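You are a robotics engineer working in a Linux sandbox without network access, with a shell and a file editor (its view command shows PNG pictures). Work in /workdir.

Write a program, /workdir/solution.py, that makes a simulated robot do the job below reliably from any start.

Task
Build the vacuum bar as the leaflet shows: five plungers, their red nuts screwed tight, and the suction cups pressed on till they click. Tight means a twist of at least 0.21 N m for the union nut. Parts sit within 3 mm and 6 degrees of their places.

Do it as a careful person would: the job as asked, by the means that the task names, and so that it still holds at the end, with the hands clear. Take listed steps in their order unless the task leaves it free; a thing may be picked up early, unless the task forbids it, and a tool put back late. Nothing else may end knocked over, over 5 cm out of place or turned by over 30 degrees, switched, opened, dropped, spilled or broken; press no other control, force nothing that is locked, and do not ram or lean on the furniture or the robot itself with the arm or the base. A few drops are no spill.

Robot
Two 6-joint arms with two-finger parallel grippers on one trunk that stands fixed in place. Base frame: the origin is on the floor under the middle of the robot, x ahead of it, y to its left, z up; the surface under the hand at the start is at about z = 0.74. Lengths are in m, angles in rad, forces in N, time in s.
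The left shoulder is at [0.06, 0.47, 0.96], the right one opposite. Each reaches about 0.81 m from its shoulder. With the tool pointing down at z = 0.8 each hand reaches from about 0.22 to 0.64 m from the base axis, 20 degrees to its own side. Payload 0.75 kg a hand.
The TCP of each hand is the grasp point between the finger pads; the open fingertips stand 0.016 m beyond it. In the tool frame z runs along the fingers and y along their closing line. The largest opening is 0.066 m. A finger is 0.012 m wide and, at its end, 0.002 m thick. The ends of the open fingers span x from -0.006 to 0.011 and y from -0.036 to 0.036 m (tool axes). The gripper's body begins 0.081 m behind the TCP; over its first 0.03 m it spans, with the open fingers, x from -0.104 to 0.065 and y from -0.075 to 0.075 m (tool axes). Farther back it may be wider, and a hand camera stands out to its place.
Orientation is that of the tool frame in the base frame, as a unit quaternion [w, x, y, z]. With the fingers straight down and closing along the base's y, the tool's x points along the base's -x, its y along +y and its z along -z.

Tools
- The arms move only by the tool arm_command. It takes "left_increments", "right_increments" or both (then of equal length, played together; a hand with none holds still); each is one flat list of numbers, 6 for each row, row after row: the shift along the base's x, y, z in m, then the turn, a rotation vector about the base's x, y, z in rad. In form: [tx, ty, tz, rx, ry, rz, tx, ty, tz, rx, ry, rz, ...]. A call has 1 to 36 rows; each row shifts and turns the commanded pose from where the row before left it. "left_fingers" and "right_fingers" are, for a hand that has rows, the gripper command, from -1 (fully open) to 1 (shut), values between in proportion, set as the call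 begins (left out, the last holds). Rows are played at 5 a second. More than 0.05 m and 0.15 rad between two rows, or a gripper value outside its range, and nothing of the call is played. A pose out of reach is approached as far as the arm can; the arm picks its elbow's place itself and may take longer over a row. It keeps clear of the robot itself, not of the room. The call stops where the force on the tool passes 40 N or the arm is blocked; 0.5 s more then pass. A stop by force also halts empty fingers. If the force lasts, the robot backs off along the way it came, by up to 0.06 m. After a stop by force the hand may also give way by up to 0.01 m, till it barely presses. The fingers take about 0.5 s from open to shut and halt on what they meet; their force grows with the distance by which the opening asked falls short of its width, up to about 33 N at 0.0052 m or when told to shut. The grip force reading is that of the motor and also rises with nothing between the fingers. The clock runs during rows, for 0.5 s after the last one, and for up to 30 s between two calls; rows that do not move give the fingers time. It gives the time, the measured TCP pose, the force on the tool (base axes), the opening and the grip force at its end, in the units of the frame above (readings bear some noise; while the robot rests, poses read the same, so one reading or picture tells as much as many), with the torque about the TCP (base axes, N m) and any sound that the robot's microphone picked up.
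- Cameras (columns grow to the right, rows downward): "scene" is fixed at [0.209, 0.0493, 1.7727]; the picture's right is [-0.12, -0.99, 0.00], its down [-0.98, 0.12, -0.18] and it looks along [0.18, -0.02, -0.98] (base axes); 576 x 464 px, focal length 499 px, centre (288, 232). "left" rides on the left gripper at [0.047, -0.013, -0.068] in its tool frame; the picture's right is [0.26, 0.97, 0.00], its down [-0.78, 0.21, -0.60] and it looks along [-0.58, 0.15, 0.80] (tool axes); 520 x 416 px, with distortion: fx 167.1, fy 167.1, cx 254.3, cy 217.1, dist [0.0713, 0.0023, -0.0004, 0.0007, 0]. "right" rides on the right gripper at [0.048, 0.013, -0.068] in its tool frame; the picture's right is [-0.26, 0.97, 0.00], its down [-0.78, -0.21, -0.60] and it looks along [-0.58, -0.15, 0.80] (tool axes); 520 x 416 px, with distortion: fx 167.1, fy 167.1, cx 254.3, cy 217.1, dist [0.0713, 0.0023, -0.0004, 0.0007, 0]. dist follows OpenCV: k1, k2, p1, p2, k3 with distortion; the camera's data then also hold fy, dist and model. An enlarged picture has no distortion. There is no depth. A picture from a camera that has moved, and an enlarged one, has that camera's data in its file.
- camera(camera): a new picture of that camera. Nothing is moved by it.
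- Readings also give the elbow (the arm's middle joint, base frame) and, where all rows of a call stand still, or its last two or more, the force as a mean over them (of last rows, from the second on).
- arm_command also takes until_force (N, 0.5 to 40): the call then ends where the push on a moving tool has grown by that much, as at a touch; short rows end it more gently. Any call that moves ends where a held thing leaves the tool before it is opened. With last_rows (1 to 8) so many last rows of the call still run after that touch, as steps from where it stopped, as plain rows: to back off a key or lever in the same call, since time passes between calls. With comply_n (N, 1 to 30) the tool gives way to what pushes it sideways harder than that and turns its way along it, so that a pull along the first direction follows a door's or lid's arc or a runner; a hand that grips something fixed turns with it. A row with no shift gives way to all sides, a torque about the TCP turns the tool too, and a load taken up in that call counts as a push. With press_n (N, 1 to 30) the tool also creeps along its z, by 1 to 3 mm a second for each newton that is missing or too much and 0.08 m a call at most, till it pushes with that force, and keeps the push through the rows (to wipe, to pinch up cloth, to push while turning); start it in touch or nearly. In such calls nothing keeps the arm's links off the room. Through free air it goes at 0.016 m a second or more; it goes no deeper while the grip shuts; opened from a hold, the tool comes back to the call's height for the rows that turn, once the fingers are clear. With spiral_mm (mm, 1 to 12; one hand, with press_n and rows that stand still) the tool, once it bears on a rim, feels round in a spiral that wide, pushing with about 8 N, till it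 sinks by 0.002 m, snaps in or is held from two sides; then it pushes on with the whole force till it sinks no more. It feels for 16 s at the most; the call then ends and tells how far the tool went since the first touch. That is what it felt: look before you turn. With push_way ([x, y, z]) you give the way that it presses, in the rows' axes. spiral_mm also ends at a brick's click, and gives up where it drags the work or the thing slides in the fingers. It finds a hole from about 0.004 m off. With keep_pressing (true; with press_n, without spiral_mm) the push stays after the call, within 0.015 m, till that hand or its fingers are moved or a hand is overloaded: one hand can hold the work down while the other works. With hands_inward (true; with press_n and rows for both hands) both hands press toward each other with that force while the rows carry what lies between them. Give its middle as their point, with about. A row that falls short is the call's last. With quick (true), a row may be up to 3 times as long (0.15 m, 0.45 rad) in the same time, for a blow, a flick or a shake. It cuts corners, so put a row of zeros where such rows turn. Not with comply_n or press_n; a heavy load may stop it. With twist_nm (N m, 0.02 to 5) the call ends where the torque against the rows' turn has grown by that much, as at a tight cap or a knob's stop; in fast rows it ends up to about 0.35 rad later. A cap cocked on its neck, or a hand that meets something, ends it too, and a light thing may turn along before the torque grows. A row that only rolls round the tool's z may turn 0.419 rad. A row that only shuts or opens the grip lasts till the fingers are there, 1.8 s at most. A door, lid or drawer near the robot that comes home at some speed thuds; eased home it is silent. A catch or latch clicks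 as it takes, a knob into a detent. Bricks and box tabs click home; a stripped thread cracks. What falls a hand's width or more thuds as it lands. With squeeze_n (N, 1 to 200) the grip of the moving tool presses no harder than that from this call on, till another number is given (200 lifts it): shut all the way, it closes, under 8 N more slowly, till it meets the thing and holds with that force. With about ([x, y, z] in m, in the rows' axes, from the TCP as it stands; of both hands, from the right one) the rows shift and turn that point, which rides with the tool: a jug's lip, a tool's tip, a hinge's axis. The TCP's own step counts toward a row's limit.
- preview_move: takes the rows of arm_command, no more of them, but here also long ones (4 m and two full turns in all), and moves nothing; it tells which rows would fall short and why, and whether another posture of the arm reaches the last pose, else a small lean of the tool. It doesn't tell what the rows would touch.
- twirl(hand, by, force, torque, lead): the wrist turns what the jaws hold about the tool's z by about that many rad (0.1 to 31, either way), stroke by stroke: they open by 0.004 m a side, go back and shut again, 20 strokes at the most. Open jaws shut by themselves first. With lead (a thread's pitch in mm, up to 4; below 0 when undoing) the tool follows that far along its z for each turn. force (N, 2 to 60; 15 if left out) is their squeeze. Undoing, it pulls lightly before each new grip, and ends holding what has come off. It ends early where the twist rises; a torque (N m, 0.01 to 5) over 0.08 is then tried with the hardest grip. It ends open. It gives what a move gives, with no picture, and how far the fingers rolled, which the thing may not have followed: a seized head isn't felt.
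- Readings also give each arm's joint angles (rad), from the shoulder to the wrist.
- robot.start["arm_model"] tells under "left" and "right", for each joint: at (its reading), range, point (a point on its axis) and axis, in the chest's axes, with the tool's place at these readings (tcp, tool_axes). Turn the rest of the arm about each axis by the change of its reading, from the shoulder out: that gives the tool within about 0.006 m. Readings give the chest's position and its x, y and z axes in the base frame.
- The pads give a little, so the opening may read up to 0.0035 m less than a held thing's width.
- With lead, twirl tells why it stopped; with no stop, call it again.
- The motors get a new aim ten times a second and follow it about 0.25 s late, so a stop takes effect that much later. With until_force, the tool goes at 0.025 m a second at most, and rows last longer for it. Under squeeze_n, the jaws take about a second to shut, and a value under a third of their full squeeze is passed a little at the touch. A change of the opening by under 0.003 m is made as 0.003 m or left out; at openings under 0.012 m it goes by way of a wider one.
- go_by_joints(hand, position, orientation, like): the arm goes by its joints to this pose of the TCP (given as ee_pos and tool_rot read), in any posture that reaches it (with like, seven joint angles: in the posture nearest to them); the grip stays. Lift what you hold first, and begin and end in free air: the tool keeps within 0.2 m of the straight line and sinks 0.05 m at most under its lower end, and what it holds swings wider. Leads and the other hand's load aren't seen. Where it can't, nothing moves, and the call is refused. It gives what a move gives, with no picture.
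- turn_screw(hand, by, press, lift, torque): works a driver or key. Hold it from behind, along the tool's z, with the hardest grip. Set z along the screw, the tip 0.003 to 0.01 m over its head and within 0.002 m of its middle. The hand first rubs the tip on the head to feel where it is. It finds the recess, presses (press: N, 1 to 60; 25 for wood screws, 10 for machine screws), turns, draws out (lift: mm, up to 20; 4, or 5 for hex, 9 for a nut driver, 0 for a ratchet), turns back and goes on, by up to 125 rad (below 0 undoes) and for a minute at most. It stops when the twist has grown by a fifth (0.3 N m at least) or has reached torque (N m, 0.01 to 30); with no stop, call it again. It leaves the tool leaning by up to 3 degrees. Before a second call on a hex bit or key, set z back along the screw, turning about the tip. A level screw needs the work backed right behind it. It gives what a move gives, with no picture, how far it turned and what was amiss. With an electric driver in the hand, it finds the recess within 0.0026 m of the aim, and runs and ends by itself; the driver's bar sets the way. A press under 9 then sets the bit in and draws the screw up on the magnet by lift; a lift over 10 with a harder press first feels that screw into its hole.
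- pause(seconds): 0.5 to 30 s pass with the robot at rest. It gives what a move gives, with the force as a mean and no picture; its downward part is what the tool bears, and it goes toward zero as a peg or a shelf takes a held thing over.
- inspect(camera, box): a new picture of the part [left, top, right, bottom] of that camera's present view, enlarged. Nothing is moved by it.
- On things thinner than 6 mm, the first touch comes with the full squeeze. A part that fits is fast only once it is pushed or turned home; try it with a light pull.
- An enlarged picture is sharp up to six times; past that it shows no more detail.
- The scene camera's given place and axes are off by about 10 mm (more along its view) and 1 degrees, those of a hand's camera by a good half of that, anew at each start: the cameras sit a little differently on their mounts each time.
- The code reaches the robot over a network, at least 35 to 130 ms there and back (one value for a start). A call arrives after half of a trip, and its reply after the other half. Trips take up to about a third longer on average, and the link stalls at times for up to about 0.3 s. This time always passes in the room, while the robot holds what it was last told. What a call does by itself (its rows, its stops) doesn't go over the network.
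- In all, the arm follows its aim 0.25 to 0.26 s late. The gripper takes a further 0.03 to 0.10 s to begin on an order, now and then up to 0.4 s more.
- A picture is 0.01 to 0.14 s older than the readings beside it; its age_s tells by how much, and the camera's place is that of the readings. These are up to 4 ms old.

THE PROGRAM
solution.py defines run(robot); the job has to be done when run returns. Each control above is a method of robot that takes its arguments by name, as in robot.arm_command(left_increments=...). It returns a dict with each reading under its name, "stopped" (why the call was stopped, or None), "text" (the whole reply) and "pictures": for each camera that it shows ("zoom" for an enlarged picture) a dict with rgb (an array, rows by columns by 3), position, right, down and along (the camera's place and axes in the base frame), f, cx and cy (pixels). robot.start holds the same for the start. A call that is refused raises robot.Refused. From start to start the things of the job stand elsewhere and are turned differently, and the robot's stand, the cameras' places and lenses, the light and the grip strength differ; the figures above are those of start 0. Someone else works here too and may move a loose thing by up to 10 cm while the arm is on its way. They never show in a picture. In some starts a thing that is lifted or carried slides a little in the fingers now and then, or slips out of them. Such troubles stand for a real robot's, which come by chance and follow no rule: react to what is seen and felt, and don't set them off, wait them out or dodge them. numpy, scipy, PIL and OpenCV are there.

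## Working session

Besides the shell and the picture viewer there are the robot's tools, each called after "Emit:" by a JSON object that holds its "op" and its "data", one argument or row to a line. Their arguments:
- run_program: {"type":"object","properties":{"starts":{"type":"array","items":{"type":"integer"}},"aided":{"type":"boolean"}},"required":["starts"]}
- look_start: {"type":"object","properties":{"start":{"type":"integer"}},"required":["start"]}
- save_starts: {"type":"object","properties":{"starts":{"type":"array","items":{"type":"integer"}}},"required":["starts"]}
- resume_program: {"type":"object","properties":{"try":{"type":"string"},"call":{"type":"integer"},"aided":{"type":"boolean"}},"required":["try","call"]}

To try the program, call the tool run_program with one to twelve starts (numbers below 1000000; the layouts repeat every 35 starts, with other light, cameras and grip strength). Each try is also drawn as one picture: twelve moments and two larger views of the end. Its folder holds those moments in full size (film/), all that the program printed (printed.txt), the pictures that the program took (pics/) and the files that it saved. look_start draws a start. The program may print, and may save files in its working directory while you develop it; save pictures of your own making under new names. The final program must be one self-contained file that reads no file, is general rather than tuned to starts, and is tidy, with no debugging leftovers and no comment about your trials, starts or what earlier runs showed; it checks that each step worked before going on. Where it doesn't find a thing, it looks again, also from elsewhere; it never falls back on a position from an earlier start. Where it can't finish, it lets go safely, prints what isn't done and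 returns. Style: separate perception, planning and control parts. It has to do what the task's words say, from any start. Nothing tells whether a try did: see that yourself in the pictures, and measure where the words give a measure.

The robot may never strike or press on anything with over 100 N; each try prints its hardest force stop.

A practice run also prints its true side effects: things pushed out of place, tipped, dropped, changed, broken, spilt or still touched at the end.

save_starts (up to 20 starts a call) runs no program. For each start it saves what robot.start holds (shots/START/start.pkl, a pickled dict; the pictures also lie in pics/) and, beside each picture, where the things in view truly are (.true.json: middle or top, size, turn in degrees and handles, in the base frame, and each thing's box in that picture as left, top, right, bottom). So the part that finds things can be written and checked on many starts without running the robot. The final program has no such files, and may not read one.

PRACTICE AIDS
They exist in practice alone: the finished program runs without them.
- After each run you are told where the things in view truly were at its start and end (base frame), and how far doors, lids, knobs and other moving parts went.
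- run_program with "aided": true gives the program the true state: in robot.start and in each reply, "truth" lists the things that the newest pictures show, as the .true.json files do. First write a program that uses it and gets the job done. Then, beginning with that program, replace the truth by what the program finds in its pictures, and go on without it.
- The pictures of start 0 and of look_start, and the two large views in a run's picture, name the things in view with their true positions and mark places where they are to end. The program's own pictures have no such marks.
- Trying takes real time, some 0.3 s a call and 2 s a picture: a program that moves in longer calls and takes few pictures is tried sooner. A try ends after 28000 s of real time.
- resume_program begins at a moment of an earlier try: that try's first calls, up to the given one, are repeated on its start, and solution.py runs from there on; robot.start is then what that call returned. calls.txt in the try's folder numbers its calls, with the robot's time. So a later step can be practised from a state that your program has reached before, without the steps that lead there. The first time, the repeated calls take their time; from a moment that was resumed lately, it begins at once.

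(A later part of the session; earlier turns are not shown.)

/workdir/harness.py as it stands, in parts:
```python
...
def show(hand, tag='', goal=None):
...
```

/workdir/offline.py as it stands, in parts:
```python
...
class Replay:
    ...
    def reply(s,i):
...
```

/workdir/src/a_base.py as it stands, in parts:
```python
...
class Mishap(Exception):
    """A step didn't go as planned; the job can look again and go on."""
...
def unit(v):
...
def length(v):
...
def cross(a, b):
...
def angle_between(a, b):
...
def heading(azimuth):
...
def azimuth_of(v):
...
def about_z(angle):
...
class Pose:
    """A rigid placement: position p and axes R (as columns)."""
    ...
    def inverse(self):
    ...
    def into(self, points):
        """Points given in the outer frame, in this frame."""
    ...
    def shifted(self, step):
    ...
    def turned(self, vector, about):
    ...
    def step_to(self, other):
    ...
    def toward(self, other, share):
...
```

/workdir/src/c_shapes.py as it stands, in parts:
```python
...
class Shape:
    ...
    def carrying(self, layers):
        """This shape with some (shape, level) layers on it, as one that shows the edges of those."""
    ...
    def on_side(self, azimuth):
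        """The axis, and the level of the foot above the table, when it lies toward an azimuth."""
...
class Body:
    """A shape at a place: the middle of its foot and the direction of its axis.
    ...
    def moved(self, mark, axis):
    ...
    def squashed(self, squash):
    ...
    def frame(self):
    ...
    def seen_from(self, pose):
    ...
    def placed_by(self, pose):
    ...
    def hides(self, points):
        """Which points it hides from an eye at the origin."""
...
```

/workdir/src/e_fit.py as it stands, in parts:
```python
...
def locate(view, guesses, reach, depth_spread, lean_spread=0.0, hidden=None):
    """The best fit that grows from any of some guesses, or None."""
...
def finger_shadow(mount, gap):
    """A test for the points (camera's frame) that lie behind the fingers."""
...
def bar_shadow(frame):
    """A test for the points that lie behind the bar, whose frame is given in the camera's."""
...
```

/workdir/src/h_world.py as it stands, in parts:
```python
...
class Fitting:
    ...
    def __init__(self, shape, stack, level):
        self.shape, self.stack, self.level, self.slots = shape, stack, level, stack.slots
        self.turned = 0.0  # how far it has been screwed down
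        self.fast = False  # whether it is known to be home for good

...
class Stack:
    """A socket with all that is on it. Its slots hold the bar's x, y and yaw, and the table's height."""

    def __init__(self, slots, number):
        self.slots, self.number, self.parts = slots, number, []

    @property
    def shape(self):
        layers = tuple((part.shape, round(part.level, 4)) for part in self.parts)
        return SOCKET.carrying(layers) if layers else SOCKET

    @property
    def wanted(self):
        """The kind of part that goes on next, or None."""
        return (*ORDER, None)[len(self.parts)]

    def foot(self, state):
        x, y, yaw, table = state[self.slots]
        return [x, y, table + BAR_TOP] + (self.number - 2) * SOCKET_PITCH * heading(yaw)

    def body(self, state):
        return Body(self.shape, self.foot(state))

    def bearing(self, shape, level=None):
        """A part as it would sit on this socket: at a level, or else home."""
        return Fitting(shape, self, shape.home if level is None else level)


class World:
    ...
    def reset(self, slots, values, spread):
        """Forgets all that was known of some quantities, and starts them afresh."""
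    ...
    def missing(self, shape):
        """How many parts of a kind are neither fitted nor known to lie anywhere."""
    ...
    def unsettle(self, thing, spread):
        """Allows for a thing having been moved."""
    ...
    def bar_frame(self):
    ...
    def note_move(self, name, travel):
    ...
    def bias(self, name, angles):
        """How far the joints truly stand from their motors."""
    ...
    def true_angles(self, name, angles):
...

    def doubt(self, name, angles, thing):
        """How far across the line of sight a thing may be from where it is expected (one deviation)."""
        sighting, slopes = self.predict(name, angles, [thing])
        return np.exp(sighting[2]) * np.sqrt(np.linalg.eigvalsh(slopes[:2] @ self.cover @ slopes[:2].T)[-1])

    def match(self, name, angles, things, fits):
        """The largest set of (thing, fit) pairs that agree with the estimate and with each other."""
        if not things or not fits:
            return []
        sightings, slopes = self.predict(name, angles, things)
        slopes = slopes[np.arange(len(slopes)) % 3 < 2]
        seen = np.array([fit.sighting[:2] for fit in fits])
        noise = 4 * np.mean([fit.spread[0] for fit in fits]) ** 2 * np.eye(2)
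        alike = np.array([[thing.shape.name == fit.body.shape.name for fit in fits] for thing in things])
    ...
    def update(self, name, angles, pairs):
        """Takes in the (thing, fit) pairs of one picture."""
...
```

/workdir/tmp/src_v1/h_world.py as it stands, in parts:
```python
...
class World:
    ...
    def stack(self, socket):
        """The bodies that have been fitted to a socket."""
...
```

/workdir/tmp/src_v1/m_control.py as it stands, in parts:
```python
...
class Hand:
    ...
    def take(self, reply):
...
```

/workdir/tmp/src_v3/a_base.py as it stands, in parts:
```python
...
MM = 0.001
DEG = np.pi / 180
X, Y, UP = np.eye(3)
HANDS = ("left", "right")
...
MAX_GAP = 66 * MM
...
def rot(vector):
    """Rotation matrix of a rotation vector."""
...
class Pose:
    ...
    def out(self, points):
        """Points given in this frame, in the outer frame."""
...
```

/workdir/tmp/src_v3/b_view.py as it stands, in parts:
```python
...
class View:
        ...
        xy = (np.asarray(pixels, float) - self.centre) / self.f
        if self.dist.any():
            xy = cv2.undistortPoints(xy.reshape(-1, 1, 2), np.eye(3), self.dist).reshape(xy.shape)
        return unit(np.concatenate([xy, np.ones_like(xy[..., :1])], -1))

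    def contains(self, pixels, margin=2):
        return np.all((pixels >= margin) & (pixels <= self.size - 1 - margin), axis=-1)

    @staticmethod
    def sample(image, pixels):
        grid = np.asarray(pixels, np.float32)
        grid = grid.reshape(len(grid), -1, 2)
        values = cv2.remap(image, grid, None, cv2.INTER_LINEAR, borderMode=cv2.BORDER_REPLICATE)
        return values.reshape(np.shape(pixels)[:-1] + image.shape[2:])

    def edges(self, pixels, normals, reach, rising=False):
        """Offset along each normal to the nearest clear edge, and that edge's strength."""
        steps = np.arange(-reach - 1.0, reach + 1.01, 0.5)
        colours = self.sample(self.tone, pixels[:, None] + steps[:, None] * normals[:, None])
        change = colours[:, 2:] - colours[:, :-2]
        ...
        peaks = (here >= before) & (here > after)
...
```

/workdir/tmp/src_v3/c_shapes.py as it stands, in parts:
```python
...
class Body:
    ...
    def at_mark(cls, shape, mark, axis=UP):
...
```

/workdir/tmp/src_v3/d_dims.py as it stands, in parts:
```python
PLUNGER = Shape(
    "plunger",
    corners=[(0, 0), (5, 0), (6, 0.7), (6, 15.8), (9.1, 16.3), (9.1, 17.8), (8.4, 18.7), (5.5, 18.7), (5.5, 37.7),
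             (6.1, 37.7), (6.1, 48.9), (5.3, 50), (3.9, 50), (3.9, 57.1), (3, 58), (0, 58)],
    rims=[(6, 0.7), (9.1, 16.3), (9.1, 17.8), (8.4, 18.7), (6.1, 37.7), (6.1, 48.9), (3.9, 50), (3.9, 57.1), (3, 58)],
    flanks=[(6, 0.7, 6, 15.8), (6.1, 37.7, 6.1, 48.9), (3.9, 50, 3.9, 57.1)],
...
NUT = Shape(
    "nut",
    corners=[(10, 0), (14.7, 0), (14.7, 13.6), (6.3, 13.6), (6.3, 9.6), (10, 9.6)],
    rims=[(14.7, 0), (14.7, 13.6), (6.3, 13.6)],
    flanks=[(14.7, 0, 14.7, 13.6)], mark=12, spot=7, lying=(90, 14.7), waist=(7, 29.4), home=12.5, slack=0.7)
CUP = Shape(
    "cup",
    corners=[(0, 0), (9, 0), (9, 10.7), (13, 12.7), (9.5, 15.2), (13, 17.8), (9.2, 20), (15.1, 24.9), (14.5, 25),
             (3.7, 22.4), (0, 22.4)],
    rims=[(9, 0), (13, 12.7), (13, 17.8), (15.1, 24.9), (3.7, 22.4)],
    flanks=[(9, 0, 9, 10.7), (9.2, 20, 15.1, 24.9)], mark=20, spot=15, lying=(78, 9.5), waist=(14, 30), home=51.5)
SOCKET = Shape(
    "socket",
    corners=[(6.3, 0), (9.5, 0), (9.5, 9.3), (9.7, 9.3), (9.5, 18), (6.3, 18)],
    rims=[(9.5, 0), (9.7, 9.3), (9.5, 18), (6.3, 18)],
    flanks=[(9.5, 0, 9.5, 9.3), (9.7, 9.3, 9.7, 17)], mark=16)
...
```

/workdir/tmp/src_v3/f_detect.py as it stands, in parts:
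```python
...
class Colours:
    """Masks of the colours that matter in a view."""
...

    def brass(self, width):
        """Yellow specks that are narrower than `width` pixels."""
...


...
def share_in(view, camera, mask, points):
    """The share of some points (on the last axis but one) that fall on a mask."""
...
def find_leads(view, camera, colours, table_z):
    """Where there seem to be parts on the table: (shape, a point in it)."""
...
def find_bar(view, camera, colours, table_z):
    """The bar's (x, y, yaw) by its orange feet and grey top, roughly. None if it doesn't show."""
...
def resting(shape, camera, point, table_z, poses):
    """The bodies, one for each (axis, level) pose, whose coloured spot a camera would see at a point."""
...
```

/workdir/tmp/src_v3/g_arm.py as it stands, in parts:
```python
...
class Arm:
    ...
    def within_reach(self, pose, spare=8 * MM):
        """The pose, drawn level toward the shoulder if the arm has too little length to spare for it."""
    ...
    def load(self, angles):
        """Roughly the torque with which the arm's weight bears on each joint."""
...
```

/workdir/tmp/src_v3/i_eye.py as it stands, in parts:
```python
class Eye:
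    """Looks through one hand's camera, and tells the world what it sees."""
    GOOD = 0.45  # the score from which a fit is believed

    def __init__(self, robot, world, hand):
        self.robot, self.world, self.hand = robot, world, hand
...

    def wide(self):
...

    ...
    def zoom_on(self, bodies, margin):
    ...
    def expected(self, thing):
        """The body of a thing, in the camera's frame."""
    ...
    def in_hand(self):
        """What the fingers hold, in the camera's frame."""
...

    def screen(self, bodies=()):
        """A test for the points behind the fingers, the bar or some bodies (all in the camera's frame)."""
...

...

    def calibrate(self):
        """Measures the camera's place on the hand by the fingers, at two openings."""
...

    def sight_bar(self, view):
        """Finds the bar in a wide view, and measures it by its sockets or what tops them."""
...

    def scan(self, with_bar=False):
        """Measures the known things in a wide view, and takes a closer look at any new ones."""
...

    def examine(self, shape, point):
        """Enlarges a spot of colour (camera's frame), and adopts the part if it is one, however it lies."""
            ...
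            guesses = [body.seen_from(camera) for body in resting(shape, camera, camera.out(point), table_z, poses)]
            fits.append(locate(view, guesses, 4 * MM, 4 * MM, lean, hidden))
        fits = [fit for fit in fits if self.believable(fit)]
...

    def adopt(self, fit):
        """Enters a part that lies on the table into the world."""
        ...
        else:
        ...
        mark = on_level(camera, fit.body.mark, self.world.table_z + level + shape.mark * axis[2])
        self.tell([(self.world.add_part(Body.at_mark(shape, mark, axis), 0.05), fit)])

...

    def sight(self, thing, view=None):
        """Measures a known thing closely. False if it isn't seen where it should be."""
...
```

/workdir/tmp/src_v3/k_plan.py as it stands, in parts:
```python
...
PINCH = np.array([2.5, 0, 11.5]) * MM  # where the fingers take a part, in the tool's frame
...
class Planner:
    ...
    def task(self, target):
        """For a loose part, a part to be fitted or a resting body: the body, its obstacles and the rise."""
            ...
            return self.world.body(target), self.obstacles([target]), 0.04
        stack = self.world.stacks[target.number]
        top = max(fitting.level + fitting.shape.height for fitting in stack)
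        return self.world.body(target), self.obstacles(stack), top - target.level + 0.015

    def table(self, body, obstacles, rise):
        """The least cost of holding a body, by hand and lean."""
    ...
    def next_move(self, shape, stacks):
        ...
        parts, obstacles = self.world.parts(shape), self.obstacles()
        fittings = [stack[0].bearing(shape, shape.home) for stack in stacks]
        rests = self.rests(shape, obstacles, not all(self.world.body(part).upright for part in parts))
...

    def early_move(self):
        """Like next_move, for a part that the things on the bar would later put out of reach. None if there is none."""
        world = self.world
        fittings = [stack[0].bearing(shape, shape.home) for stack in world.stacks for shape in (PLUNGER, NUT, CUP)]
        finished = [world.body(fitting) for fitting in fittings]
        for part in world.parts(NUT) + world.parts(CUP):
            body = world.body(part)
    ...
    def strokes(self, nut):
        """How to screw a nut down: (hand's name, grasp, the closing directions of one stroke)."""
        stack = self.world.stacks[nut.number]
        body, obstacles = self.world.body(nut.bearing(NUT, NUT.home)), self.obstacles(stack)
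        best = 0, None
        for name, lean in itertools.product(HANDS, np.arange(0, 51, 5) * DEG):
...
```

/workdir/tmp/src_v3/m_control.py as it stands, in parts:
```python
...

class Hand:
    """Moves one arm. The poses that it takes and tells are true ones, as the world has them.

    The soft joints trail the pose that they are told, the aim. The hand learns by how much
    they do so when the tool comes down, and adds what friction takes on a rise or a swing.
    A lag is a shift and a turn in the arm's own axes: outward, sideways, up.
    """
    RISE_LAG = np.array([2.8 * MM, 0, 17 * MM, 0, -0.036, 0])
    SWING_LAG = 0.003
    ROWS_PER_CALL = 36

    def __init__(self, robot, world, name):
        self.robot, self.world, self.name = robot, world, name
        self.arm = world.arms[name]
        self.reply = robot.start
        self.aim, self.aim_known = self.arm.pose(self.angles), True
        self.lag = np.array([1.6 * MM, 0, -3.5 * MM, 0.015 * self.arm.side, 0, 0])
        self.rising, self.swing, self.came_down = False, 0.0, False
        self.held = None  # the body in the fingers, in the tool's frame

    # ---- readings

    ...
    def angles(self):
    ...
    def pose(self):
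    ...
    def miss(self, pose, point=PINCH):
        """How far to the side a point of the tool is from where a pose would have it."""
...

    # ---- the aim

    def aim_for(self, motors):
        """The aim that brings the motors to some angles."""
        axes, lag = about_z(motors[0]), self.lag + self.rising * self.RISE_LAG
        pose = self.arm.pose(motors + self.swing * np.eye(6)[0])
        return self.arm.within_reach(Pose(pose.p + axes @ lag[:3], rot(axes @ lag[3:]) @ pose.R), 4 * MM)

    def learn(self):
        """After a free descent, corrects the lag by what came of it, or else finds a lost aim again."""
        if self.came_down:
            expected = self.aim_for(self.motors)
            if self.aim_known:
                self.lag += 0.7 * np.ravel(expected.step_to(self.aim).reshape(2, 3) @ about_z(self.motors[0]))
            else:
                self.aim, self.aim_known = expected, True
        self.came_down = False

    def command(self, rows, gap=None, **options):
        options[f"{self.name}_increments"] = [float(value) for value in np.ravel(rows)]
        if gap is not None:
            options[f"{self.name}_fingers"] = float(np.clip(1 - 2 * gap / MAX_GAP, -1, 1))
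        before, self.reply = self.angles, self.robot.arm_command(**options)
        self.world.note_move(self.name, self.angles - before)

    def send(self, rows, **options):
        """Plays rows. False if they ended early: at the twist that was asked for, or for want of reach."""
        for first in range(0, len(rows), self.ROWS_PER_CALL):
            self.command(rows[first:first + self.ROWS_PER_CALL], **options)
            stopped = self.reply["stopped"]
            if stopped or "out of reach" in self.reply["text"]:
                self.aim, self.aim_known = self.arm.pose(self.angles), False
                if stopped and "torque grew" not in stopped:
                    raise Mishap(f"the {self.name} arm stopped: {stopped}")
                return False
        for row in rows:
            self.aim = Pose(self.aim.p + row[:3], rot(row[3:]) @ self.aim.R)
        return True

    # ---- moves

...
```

```bash
cd /workdir && python3 - <<'EOF'
def sub(path, old, new, count=1):
    s = open(path).read()
    assert s.count(old) >= 1, (path, old)
    open(path, 'w').write(s.replace(old, new, count))

p = 'src/i_eye.py'
s = open(p).read()
a, b = s.index('    def screen(self'), s.index('    def calibrate')
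s = s[:a] + '''    def screen(self, bodies=(), bar=True):
        """A test for the points behind the fingers, the bar or some bodies (all in the camera's frame)."""
        tests = [finger_shadow(self.world.mount(self.hand.name), self.hand.gap)] + [body.hides for body in bodies]
        if bar and self.world.bar_known:
            tests.append(bar_shadow(self.hand.camera.inverse() @ self.world.bar_frame()))
        return lambda points: np.any([test(points) for test in tests], axis=0)

    def screen_for(self, thing, more=()):
        """A test for the points of a thing that anything else hides."""
        camera, sight = self.hand.camera, unit(self.expected(thing).mark)
        others = [body.seen_from(camera) for body in self.world.bodies([thing])]
        near = [body for body in others if length(cross(sight, body.mark)) < 0.06]
        return self.screen(near + self.in_hand() + list(more), bar=isinstance(thing, Part))

    def believable(self, fit, share=0.5):
        return fit is not None and fit.score > self.GOOD and fit.share > share

    def match(self, things, fits):
        return self.world.match(self.hand.name, self.hand.angles, things, fits)

    def tell(self, pairs):
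        self.world.update(self.hand.name, self.hand.angles, pairs)

''' + s[b:]
a, b = s.index('    def sight_bar(self'), s.index('    def examine(self')
s = s[:a] + '''    def scan(self):
        """Measures the known things in a wide view, and takes a closer look at any new ones."""
        world, view = self.world, self.wide()
        colours = Colours(view, self.gains)
        self.sight_bar(view, colours)
        camera, hidden = self.hand.camera, self.screen(self.in_hand())
        leads = find_leads(view, camera, colours, world.table_z)
        guesses = [resting(shape, camera, point, world.table_z, [(UP, 0)])[0]
                   for shape, point in leads if shape is not PLUNGER]
        fits = [locate(view, [guess.seen_from(camera)], 4 * MM, 3 * MM, hidden=hidden) for guess in guesses]
        fits = [fit for fit in fits if self.believable(fit, 0.8)]
        self.tell(self.match(world.loose, fits))
        world.floor_views.append((self.hand.name, self.hand.angles, colours.table | colours.red | colours.blue))
        for fit in fits:
            if not self.explained(fit.body.shape, fit.body.point(fit.body.shape.spot)):
                self.adopt(fit)
        for shape, point in leads:
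            in_the_way = length((point - self.hand.pose.p)[:2]) < 0.13
            if (world.missing(shape) or in_the_way) and not self.explained(shape, camera.into(point)):
                self.examine(shape, camera.into(point))

    def sight_bar(self, view, colours):
        """Measures the bar in a wide view by its stacks: where it should be, or else where its colours show."""
        world, camera, hidden = self.world, self.hand.camera, self.screen(self.in_hand(), bar=False)

        def fits_at(place):
            state = world.state.copy()
            state[world.bar] = place
            guesses = [stack.body(state).seen_from(camera) for stack in world.stacks]
            fits = [locate(view, [guess], 14 * MM, 3 * MM, hidden=hidden) for guess in guesses]
            return [fit for fit in fits if self.believable(fit, 0.7)]

        places, rough = [world.state[world.bar]] * world.bar_known, find_bar(view, camera, colours, world.table_z)
        if rough is not None and all(length((rough - place) * [1, 1, 0.14]) > 10 * MM for place in places):
            places.append(rough)
        fits, place = max([(fits_at(place), place) for place in places], key=lambda pair: len(pair[0]), default=([], 0))
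        if len(fits) > 1:
            if not world.bar_known or len(self.match(world.stacks, fits)) < max(2, len(fits) - 2):
                world.reset(world.bar, place, [0.02, 0.02, 0.1])
            world.bar_known = world.bar_sure = True
            self.tell(self.match(world.stacks, fits))

    def explained(self, shape, point):
        """Whether a spot of colour (camera's frame) belongs to a known thing."""
        parts = self.world.loose + [part for stack in self.world.stacks for part in stack.parts]
        bodies = [self.expected(part) for part in parts if part.shape is shape] + self.in_hand()
        return any(length(cross(unit(point), body.point(body.shape.spot))) < 0.018 for body in bodies)

''' + s[b:]
s = s.replace('fits.append(locate(view, guesses, 4 * MM, 4 * MM, lean, hidden))', 'fits.append(locate(view, guesses, 4 * MM, 3 * MM, lean, hidden))')
s = s.replace('Body.at_mark(shape, mark, axis)', 'seen.moved(mark, axis)')
a = s.index('    def sight(self')
s = s[:a] + '''    def take(self, thing, fit):
        """Takes in a close fit. It has to be a clear one to show that a thing has moved."""
        if not self.believable(fit, 0.15):
            return False
        if not self.match([thing], [fit]):
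            if fit.score * fit.share < 0.3:
                return False
            self.world.unsettle(thing, 10 * MM)
        self.tell([(thing, fit)])
        return True

    def sight(self, thing, view=None):
        """Measures a known thing closely. False if it isn't seen where it should be."""
        body, guess = self.world.body(thing), self.expected(thing)
        turns = np.arange(-2, 3) * 10 * DEG if body.lying else [0]
        guesses = [guess.moved(guess.mark, (about_z(turn) @ body.axis) @ self.hand.camera.R) for turn in turns]
        fit = locate(view or self.zoom_on([guess], self.REACH), guesses, self.REACH, 4 * MM, body.lying * 4 * DEG,
                     self.screen_for(thing))
        if body.lying and self.believable(fit, 0.15):
            thing.axis, _ = thing.shape.on_side(azimuth_of(self.hand.camera.R @ fit.body.axis))
        return self.take(thing, fit)

    def sight_held(self, view=None, blockers=()):
        """Measures how the held part sits in the fingers. False if it isn't seen there."""
        mount, held = self.world.mount(self.hand.name), self.hand.held
        view = view or self.zoom_on(self.in_hand(), 8 * MM)
        hidden = self.screen([self.expected(thing) for thing in blockers], bar=False)
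        forms = [held.squashed(share * Y) for share in ((0.06, 0.11, 0.16) if held.shape is CUP else (0,))]
        for turns, reach in (([0], 3 * MM), (np.arange(-40, 41, 8) * DEG, 9 * MM)):
            guesses = [form.placed_by(mount.inverse() @ Pose(np.zeros(3), np.eye(3)).turned(turn * Y, PINCH))
                       for turn in turns for form in forms]
            fit = locate(view, guesses, reach, reach / 2, 3 * DEG, hidden)
            if self.believable(fit, 0.25):
                self.hand.held = fit.body.placed_by(mount)
                return True
        return False

    def sight_both(self, stack):
        """Measures the held part and a stack in one picture. False unless the stack is seen."""
        view = self.zoom_on(self.in_hand() + [self.expected(stack)], 4 * MM)
        self.sight_held(view, [stack])
        return self.sight(stack, view)

    def sight_top(self, stack, highest):
        """Measures the level of the nut or cup that tops a stack. False if it isn't seen there."""
        top, camera = stack.parts[-1], self.hand.camera
        shape, up = top.shape, camera.R[2]
        levels = np.arange(shape.home, highest + 6 * MM, 6 * MM)
        guesses = [self.expected(stack.bearing(shape, level)) for level in levels]
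        view = self.zoom_on([self.expected(stack), guesses[-1]], self.REACH)
        fit = locate(view, guesses, self.REACH, 4 * MM, 4 * DEG * (shape is CUP), self.screen_for(stack))
        if not self.believable(fit, 0.25) or not Colours(view, self.gains).fill(view, fit.body):
            return False
        foot = fit.body.foot
        top.level = max(camera.out(foot)[2] - self.world.body(stack).foot[2], shape.home - 2 * MM)
        top.tilt = angle_between(fit.body.axis, up)
        below = locate(view, [Body(stack.shape_of(stack.parts[:-1]), foot - top.level * up, up)], 4 * MM, 2 * MM,
                       hidden=self.screen_for(stack, [fit.body]))
        if self.believable(below, 0.25):
            outward = foot - (foot @ up) * up
            top.level = (foot * (below.body.foot @ outward) / (foot @ outward) - below.body.foot) @ up
        top.level = max(top.level, shape.home - MM)
        return self.take(top, fit)
'''
s = s.replace('''    GOOD = 0.45  # the score from which a fit is believed
''', '''    GOOD = 0.45  # the score from which a fit is believed
    REACH = 10 * MM  # how far from its expected place a thing is sought in a close look
''')
s = s.replace("top.level = max(camera.out(foot)[2] - self.world.body(stack).foot[2], shape.home - 2 * MM)", "top.level = camera.out(foot)[2] - self.world.body(stack).foot[2]")
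open(p, 'w').write(s)

sub('src/f_detect.py', '''    def brass(self, width):''', '''    def fill(self, view, body):
        """Whether a nut or cup, given in the camera's frame, has its own colour in the view."""
        shape = body.shape
        ring = np.array([0.75 * shape.radius * heading(turn) for turn in np.arange(16) * np.pi / 8]) + shape.spot * UP
        return share_in(view, body.frame.inverse(), self.red if shape is NUT else self.blue, ring) > 0.4

    def brass(self, width):''')

p = 'src/h_world.py'
sub(p, '''    @property
    def shape(self):
        layers = tuple((part.shape, round(part.level, 4)) for part in self.parts)
        return SOCKET.carrying(layers) if layers else SOCKET
''', '''    @staticmethod
    def shape_of(parts):
        return SOCKET.carrying(tuple((part.shape, round(part.level, 4)) for part in parts)) if parts else SOCKET

    @property
    def shape(self):
        return self.shape_of(self.parts)
''')
sub(p, '''        self.turned = 0.0  # how far it has been screwed down
''', '''        self.tilt = 0.0
        self.turned = 0.0  # how far it has been screwed down
''')
s = open(p).read()
a, b = s.index('    def doubt('), s.index('    def match(')
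open(p, 'w').write(s[:a] + s[b:])

p = 'src/k_plan.py'
sub(p, '''        stack = self.world.stacks[target.number]
        top = max(fitting.level + fitting.shape.height for fitting in stack)
        return self.world.body(target), self.obstacles(stack), top - target.level + 0.015
''', '''        return self.world.body(target), self.obstacles([target.stack]), target.stack.shape.height - target.level + 0.015
''')
sub(p, "fittings = [stack[0].bearing(shape, shape.home) for stack in stacks]", "fittings = [stack.bearing(shape) for stack in stacks]")
sub(p, '''        fittings = [stack[0].bearing(shape, shape.home) for stack in world.stacks for shape in (PLUNGER, NUT, CUP)]
        finished = [world.body(fitting) for fitting in fittings]
''', '''        finished = [world.body(stack.bearing(shape)) for stack in world.stacks for shape in ORDER]
''')
sub(p, '''        stack = self.world.stacks[nut.number]
        body, obstacles = self.world.body(nut.bearing(NUT, NUT.home)), self.obstacles(stack)
''', '''        body, obstacles = self.world.body(nut.stack.bearing(NUT)), self.obstacles([nut.stack])
''')
sub(p, '''    def early_move(self):''', '''    def regrasp(self, fitting):
        """How to take hold of a part that isn't home on its socket: (hand's name, lean)."""
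        costs = self.table(*self.task(fitting)) + self.table(*self.task(fitting.stack.bearing(fitting.shape)))
        hand, lean = np.unravel_index(costs.argmin(), costs.shape)
        return HANDS[hand], self.LEANS[lean]

    def early_move(self):''')

p = 'src/m_control.py'
s = open(p).read()
a, b = s.index('class Hand:'), s.index('    # ---- readings')
s = s[:a] + '''class Hand:
    """Moves one arm. The poses that it takes and tells are true ones, as the world has them.

    The soft joints trail the pose that they are told, the aim: they sag under the arm's weight,
    and friction holds each one back till the aim leads it by a certain angle. The hand allows for both.
    """
    SAG = np.array([0, -2.7, -1.6, -5.2, -3.9, 0]) * 1e-3  # radians for each N m of load
    FRICTION = np.array([1.9, 16, 4.8, 1.5, 2.8, 1.4]) * 1e-3  # the lead at which a joint follows
    ROWS_PER_CALL = 36

    def __init__(self, robot, world, name):
        self.robot, self.world, self.name = robot, world, name
        self.arm = world.arms[name]
        self.reply = robot.start
        self.lead = self.FRICTION * [0, 0.5, 0, 0, 0, 0]
        self.aim = self.aim_for(self.angles)
        self.doubt = 4.0  # the variance of the aim, as a multiple of that of a move's outcome
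        self.moved_freely = False
        self.held = None  # the body in the fingers, in the tool's frame

''' + s[b:]
a = s.index('    # ---- the aim')
s = s[:a] + '''    # ---- the aim

    def aim_for(self, motors):
        """The aim that brings the motors to some angles."""
        return self.arm.within_reach(self.arm.pose(motors + self.SAG * self.arm.load(motors) + self.lead), 4 * MM)

    def learn(self):
        """After a move through free air, corrects the idea of the aim by where the motors have got to."""
        if self.moved_freely:
            gain = self.doubt / (self.doubt + 1)
            self.aim, self.doubt = self.aim.toward(self.aim_for(self.motors), gain), gain
        self.moved_freely = False

    def command(self, rows, gap=None, **options):
        options[f"{self.name}_increments"] = [float(value) for value in np.ravel(rows)]
        if gap is not None:
            options[f"{self.name}_fingers"] = float(np.clip(1 - 2 * gap / MAX_GAP, -1, 1))
        before, self.reply = self.angles, self.robot.arm_command(**options)
        self.world.note_move(self.name, self.angles - before)

    def send(self, rows, **options):
        """Plays rows. False if they ended early: at the twist that was asked for, or for want of reach."""
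        rows = np.round(rows, 4)
        for first in range(0, len(rows), self.ROWS_PER_CALL):
            self.command(rows[first:first + self.ROWS_PER_CALL], **options)
            stopped = self.reply["stopped"]
            if stopped or "out of reach" in self.reply["text"]:
                self.aim, self.doubt = self.arm.pose(self.angles), 25.0
                if stopped and "torque grew" not in stopped:
                    raise Mishap(f"the {self.name} arm stopped: {stopped}")
                return False
        for row in rows:
            self.aim = Pose(self.aim.p + row[:3], rot(row[3:]) @ self.aim.R)
        return True

    # ---- moves

    def grip(self, gap, rest=3, **options):
        self.learn()
        self.send(np.zeros((rest, 6)), gap=gap, **options)

    def roll(self, angle, **options):
        """Turns the tool about its own axis, by the last joint alone."""
        self.learn()
        count = int(abs(angle) / 0.41) + 1
        return self.send([np.r_[0, 0, 0, self.aim.R[:, 2] * angle / count]] * count, **options)

    def play(self, path, rest=0, push=None, **options):
        """Follows a path of true joint angles. With a push (newtons, downward) it is to touch something."""
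        self.learn()
        steps = [self.motors] + [angles - self.world.bias(self.name, angles) for angles in path]
        strain = self.arm.strain(steps[-1], -(push or 0) * UP)
        aim, rows = self.aim, []
        for before, after in zip(steps, steps[1:]):
            self.lead = np.clip(self.lead + 8 * (after - before) + strain, -self.FRICTION, self.FRICTION)
            last, aim = aim, self.aim_for(after + strain)
            step = last.step_to(aim)
            count = int(max(length(step[:3]) / 0.049, length(step[3:]) / 0.149)) + 1
            rows += [step / count] * count
        self.doubt += 0.1 + min(length(steps[-1] - steps[0]), 0.6)
        done = self.send(rows + [np.zeros(6)] * rest, **options)
        self.moved_freely = done and push is None
        return done

    def relax(self):
        """Takes the load off the joints, where they are."""
        self.lead = self.lead / 2
        self.play([self.world.true_angles(self.name, self.angles)], push=0)

    def line(self, start, goal, pace=0.03):
        """Joint angles along a straight way, at most `pace` apart, and closer toward the end."""
        step = start.step_to(goal)
        count = int(1.5 * max(length(step[:3]) / pace, length(step[3:]) / 0.11)) + 1
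        shares = np.sin(np.linspace(0, np.pi / 2, count + 1)[1:])
        return [self.arm.angles(self.arm.within_reach(start.toward(goal, share))) for share in shares]

    def move(self, pose, pace=0.03, **options):
        """Goes straight up or down to a pose, making up for any small miss to the side at the outset."""
        start = pose.shifted((self.pose.p[2] - pose.p[2]) * UP)
        return self.play(self.line(start, pose, pace), **options)

    def swivel(self, centre, angle, **options):
        """Turns the tool clockwise about the upright through a point."""
        start = self.pose
        turns = np.linspace(0, -angle, int(abs(angle) / 0.125) + 2)[1:]
        return self.play([self.arm.angles(start.turned(turn * UP, centre)) for turn in turns], **options)

    def settle(self, pose, tolerance):
        """Goes to a pose that is near, in up to three goes."""
        for _ in range(3):
            if self.miss(pose) < tolerance and abs(self.pose.p[2] - pose.p[2]) < 1.5 * tolerance:
                break
            self.move(pose, 0.01)
'''
open(p, 'w').write(s)
EOF
```

```text
(no output)
```

```bash
cd /workdir && grep -n "torque grew" runs/016_start3/out.txt | cut -c1-120; ./py an_cmd.py 016_start3 478 499 | cut -c1-160
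```

```text
685:[488]   . r t670 n9 p [573.1 8.1 805.6] az 141 F [-3.4 -1.7 -1.4] T 0.06 gap 28.2 stopped in row 5 (right hand): the
478 r  1 sp 579 step [  1.4  -0.3  21.6] e [  5.4   0.3  23.0  -9.6 -44.9  -4.5] eq [4, -37, 12, 8, -23, -13]  
479 r  1 sp 579 step [ -2.8   0.2 -26.1] e [  3.2   0.4   0.9  -5.0 -12.7  -7.6] eq [4, 5, -9, -2, -14, 2]  
480 r  3 sp 579 step [  0.0   0.0   0.0] e [  3.6   0.6   3.7  -5.6 -20.5  -2.1] eq [2, -2, -2, 8, -20, -10] G 
481 r  9 sp 578 step [ -1.3  16.1  -3.1] e [  4.2   2.6   4.3  -6.5 -12.8   6.7] eq [5, 10, -27, -7, 4, -2] G 
482 r  3 sp 578 step [  0.0   0.0   0.0] e [  3.9   0.9   3.8   1.1 -13.0   2.9] eq [0, 7, -20, 0, -3, -2] G 
483 r  1 sp 579 step [  2.8  -3.8  29.0] e [  6.3  -2.3  24.8   3.8 -45.8  -2.8] eq [-5, -32, -3, -12, -6, 13]  
484 r  9 sp 577 step [  1.3 -16.6   3.3] e [  3.5  -0.5   3.1  -4.4 -19.9   1.1] eq [0, 3, -7, 10, -13, -15]  
486 r  4 sp 578 step [ -2.9   5.4 -29.0] e [  3.2   0.6  -0.9  -6.2 -10.7  -8.1] eq [4, 7, -8, 0, -17, 3]  
487 r  3 sp 578 step [  0.0   0.0   0.0] e [  3.1   0.4  -0.2  -9.7 -11.1  -4.7] eq [4, 7, -10, -7, -14, 5] G 
488 r  9 sp 552 step [ -0.5  15.8  -2.2] e [  3.0  12.5  -3.1  58.8  -5.0 -680.9] eq [176, 138, -271, -1058, 392, 1568] G RESET
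489 r  3 sp 553 step [  0.0   0.0   0.0] e [  0.5  -0.2   0.4  -0.6  -4.5  -1.6] eq [0, 0, 2, -1, -9, 2] G 
490 r  1 sp 553 step [  5.4  -2.7  30.5] e [  3.1  -0.6  19.2  -6.8 -32.3   3.3] eq [0, -29, 5, 3, -12, -9]  
491 r  4 sp 579 step [  2.2  -4.6  -0.9] e [ -0.8   0.6  -4.4  -9.3  -1.3   5.3] eq [1, 2, 8, 2, -9, -12]  
493 r  5 sp 579 step [ -5.0  -0.1 -29.1] e [ -1.2  -1.1  -7.9 -11.4   3.9  -7.5] eq [2, 3, 18, -4, -23, -5]  
494 r  1 sp 577 step [ -4.9   1.1   1.0] e [ -0.3  -1.1   3.2 -12.9  -4.2   2.3] eq [1, -10, 10, -8, -6, -4]  
495 r  1 sp 577 step [  0.0  -0.1  -9.1] e [ -1.2  -1.5  -7.0 -14.4   4.2  -0.8] eq [1, 4, 9, -7, -13, -7]  
496 r  3 sp 576 step [  0.0   0.0   0.0] e [ -0.9  -1.6  -6.9 -13.6   4.1  -2.3] eq [1, 4, 9, -10, -15, -1] G 
497 r  3 sp 553 step [  0.9   6.1  17.6] e [ -0.1   2.5  10.1 -13.4 -10.0   2.7] eq [8, -23, 13, -26, -7, 18]  
498 r  3 sp 547 step [ -0.6   6.6   0.4] e [  0.1   3.5   9.9  17.2 -14.4  -4.5] eq [5, -20, 12, 11, -5, 10]  
499 r  1 sp 546 step [ -0.1   1.8  -0.5] e [  1.8   3.0  10.1  20.4 -15.1  -5.8] eq [2, -16, 3, 24, -4, -2]  
```

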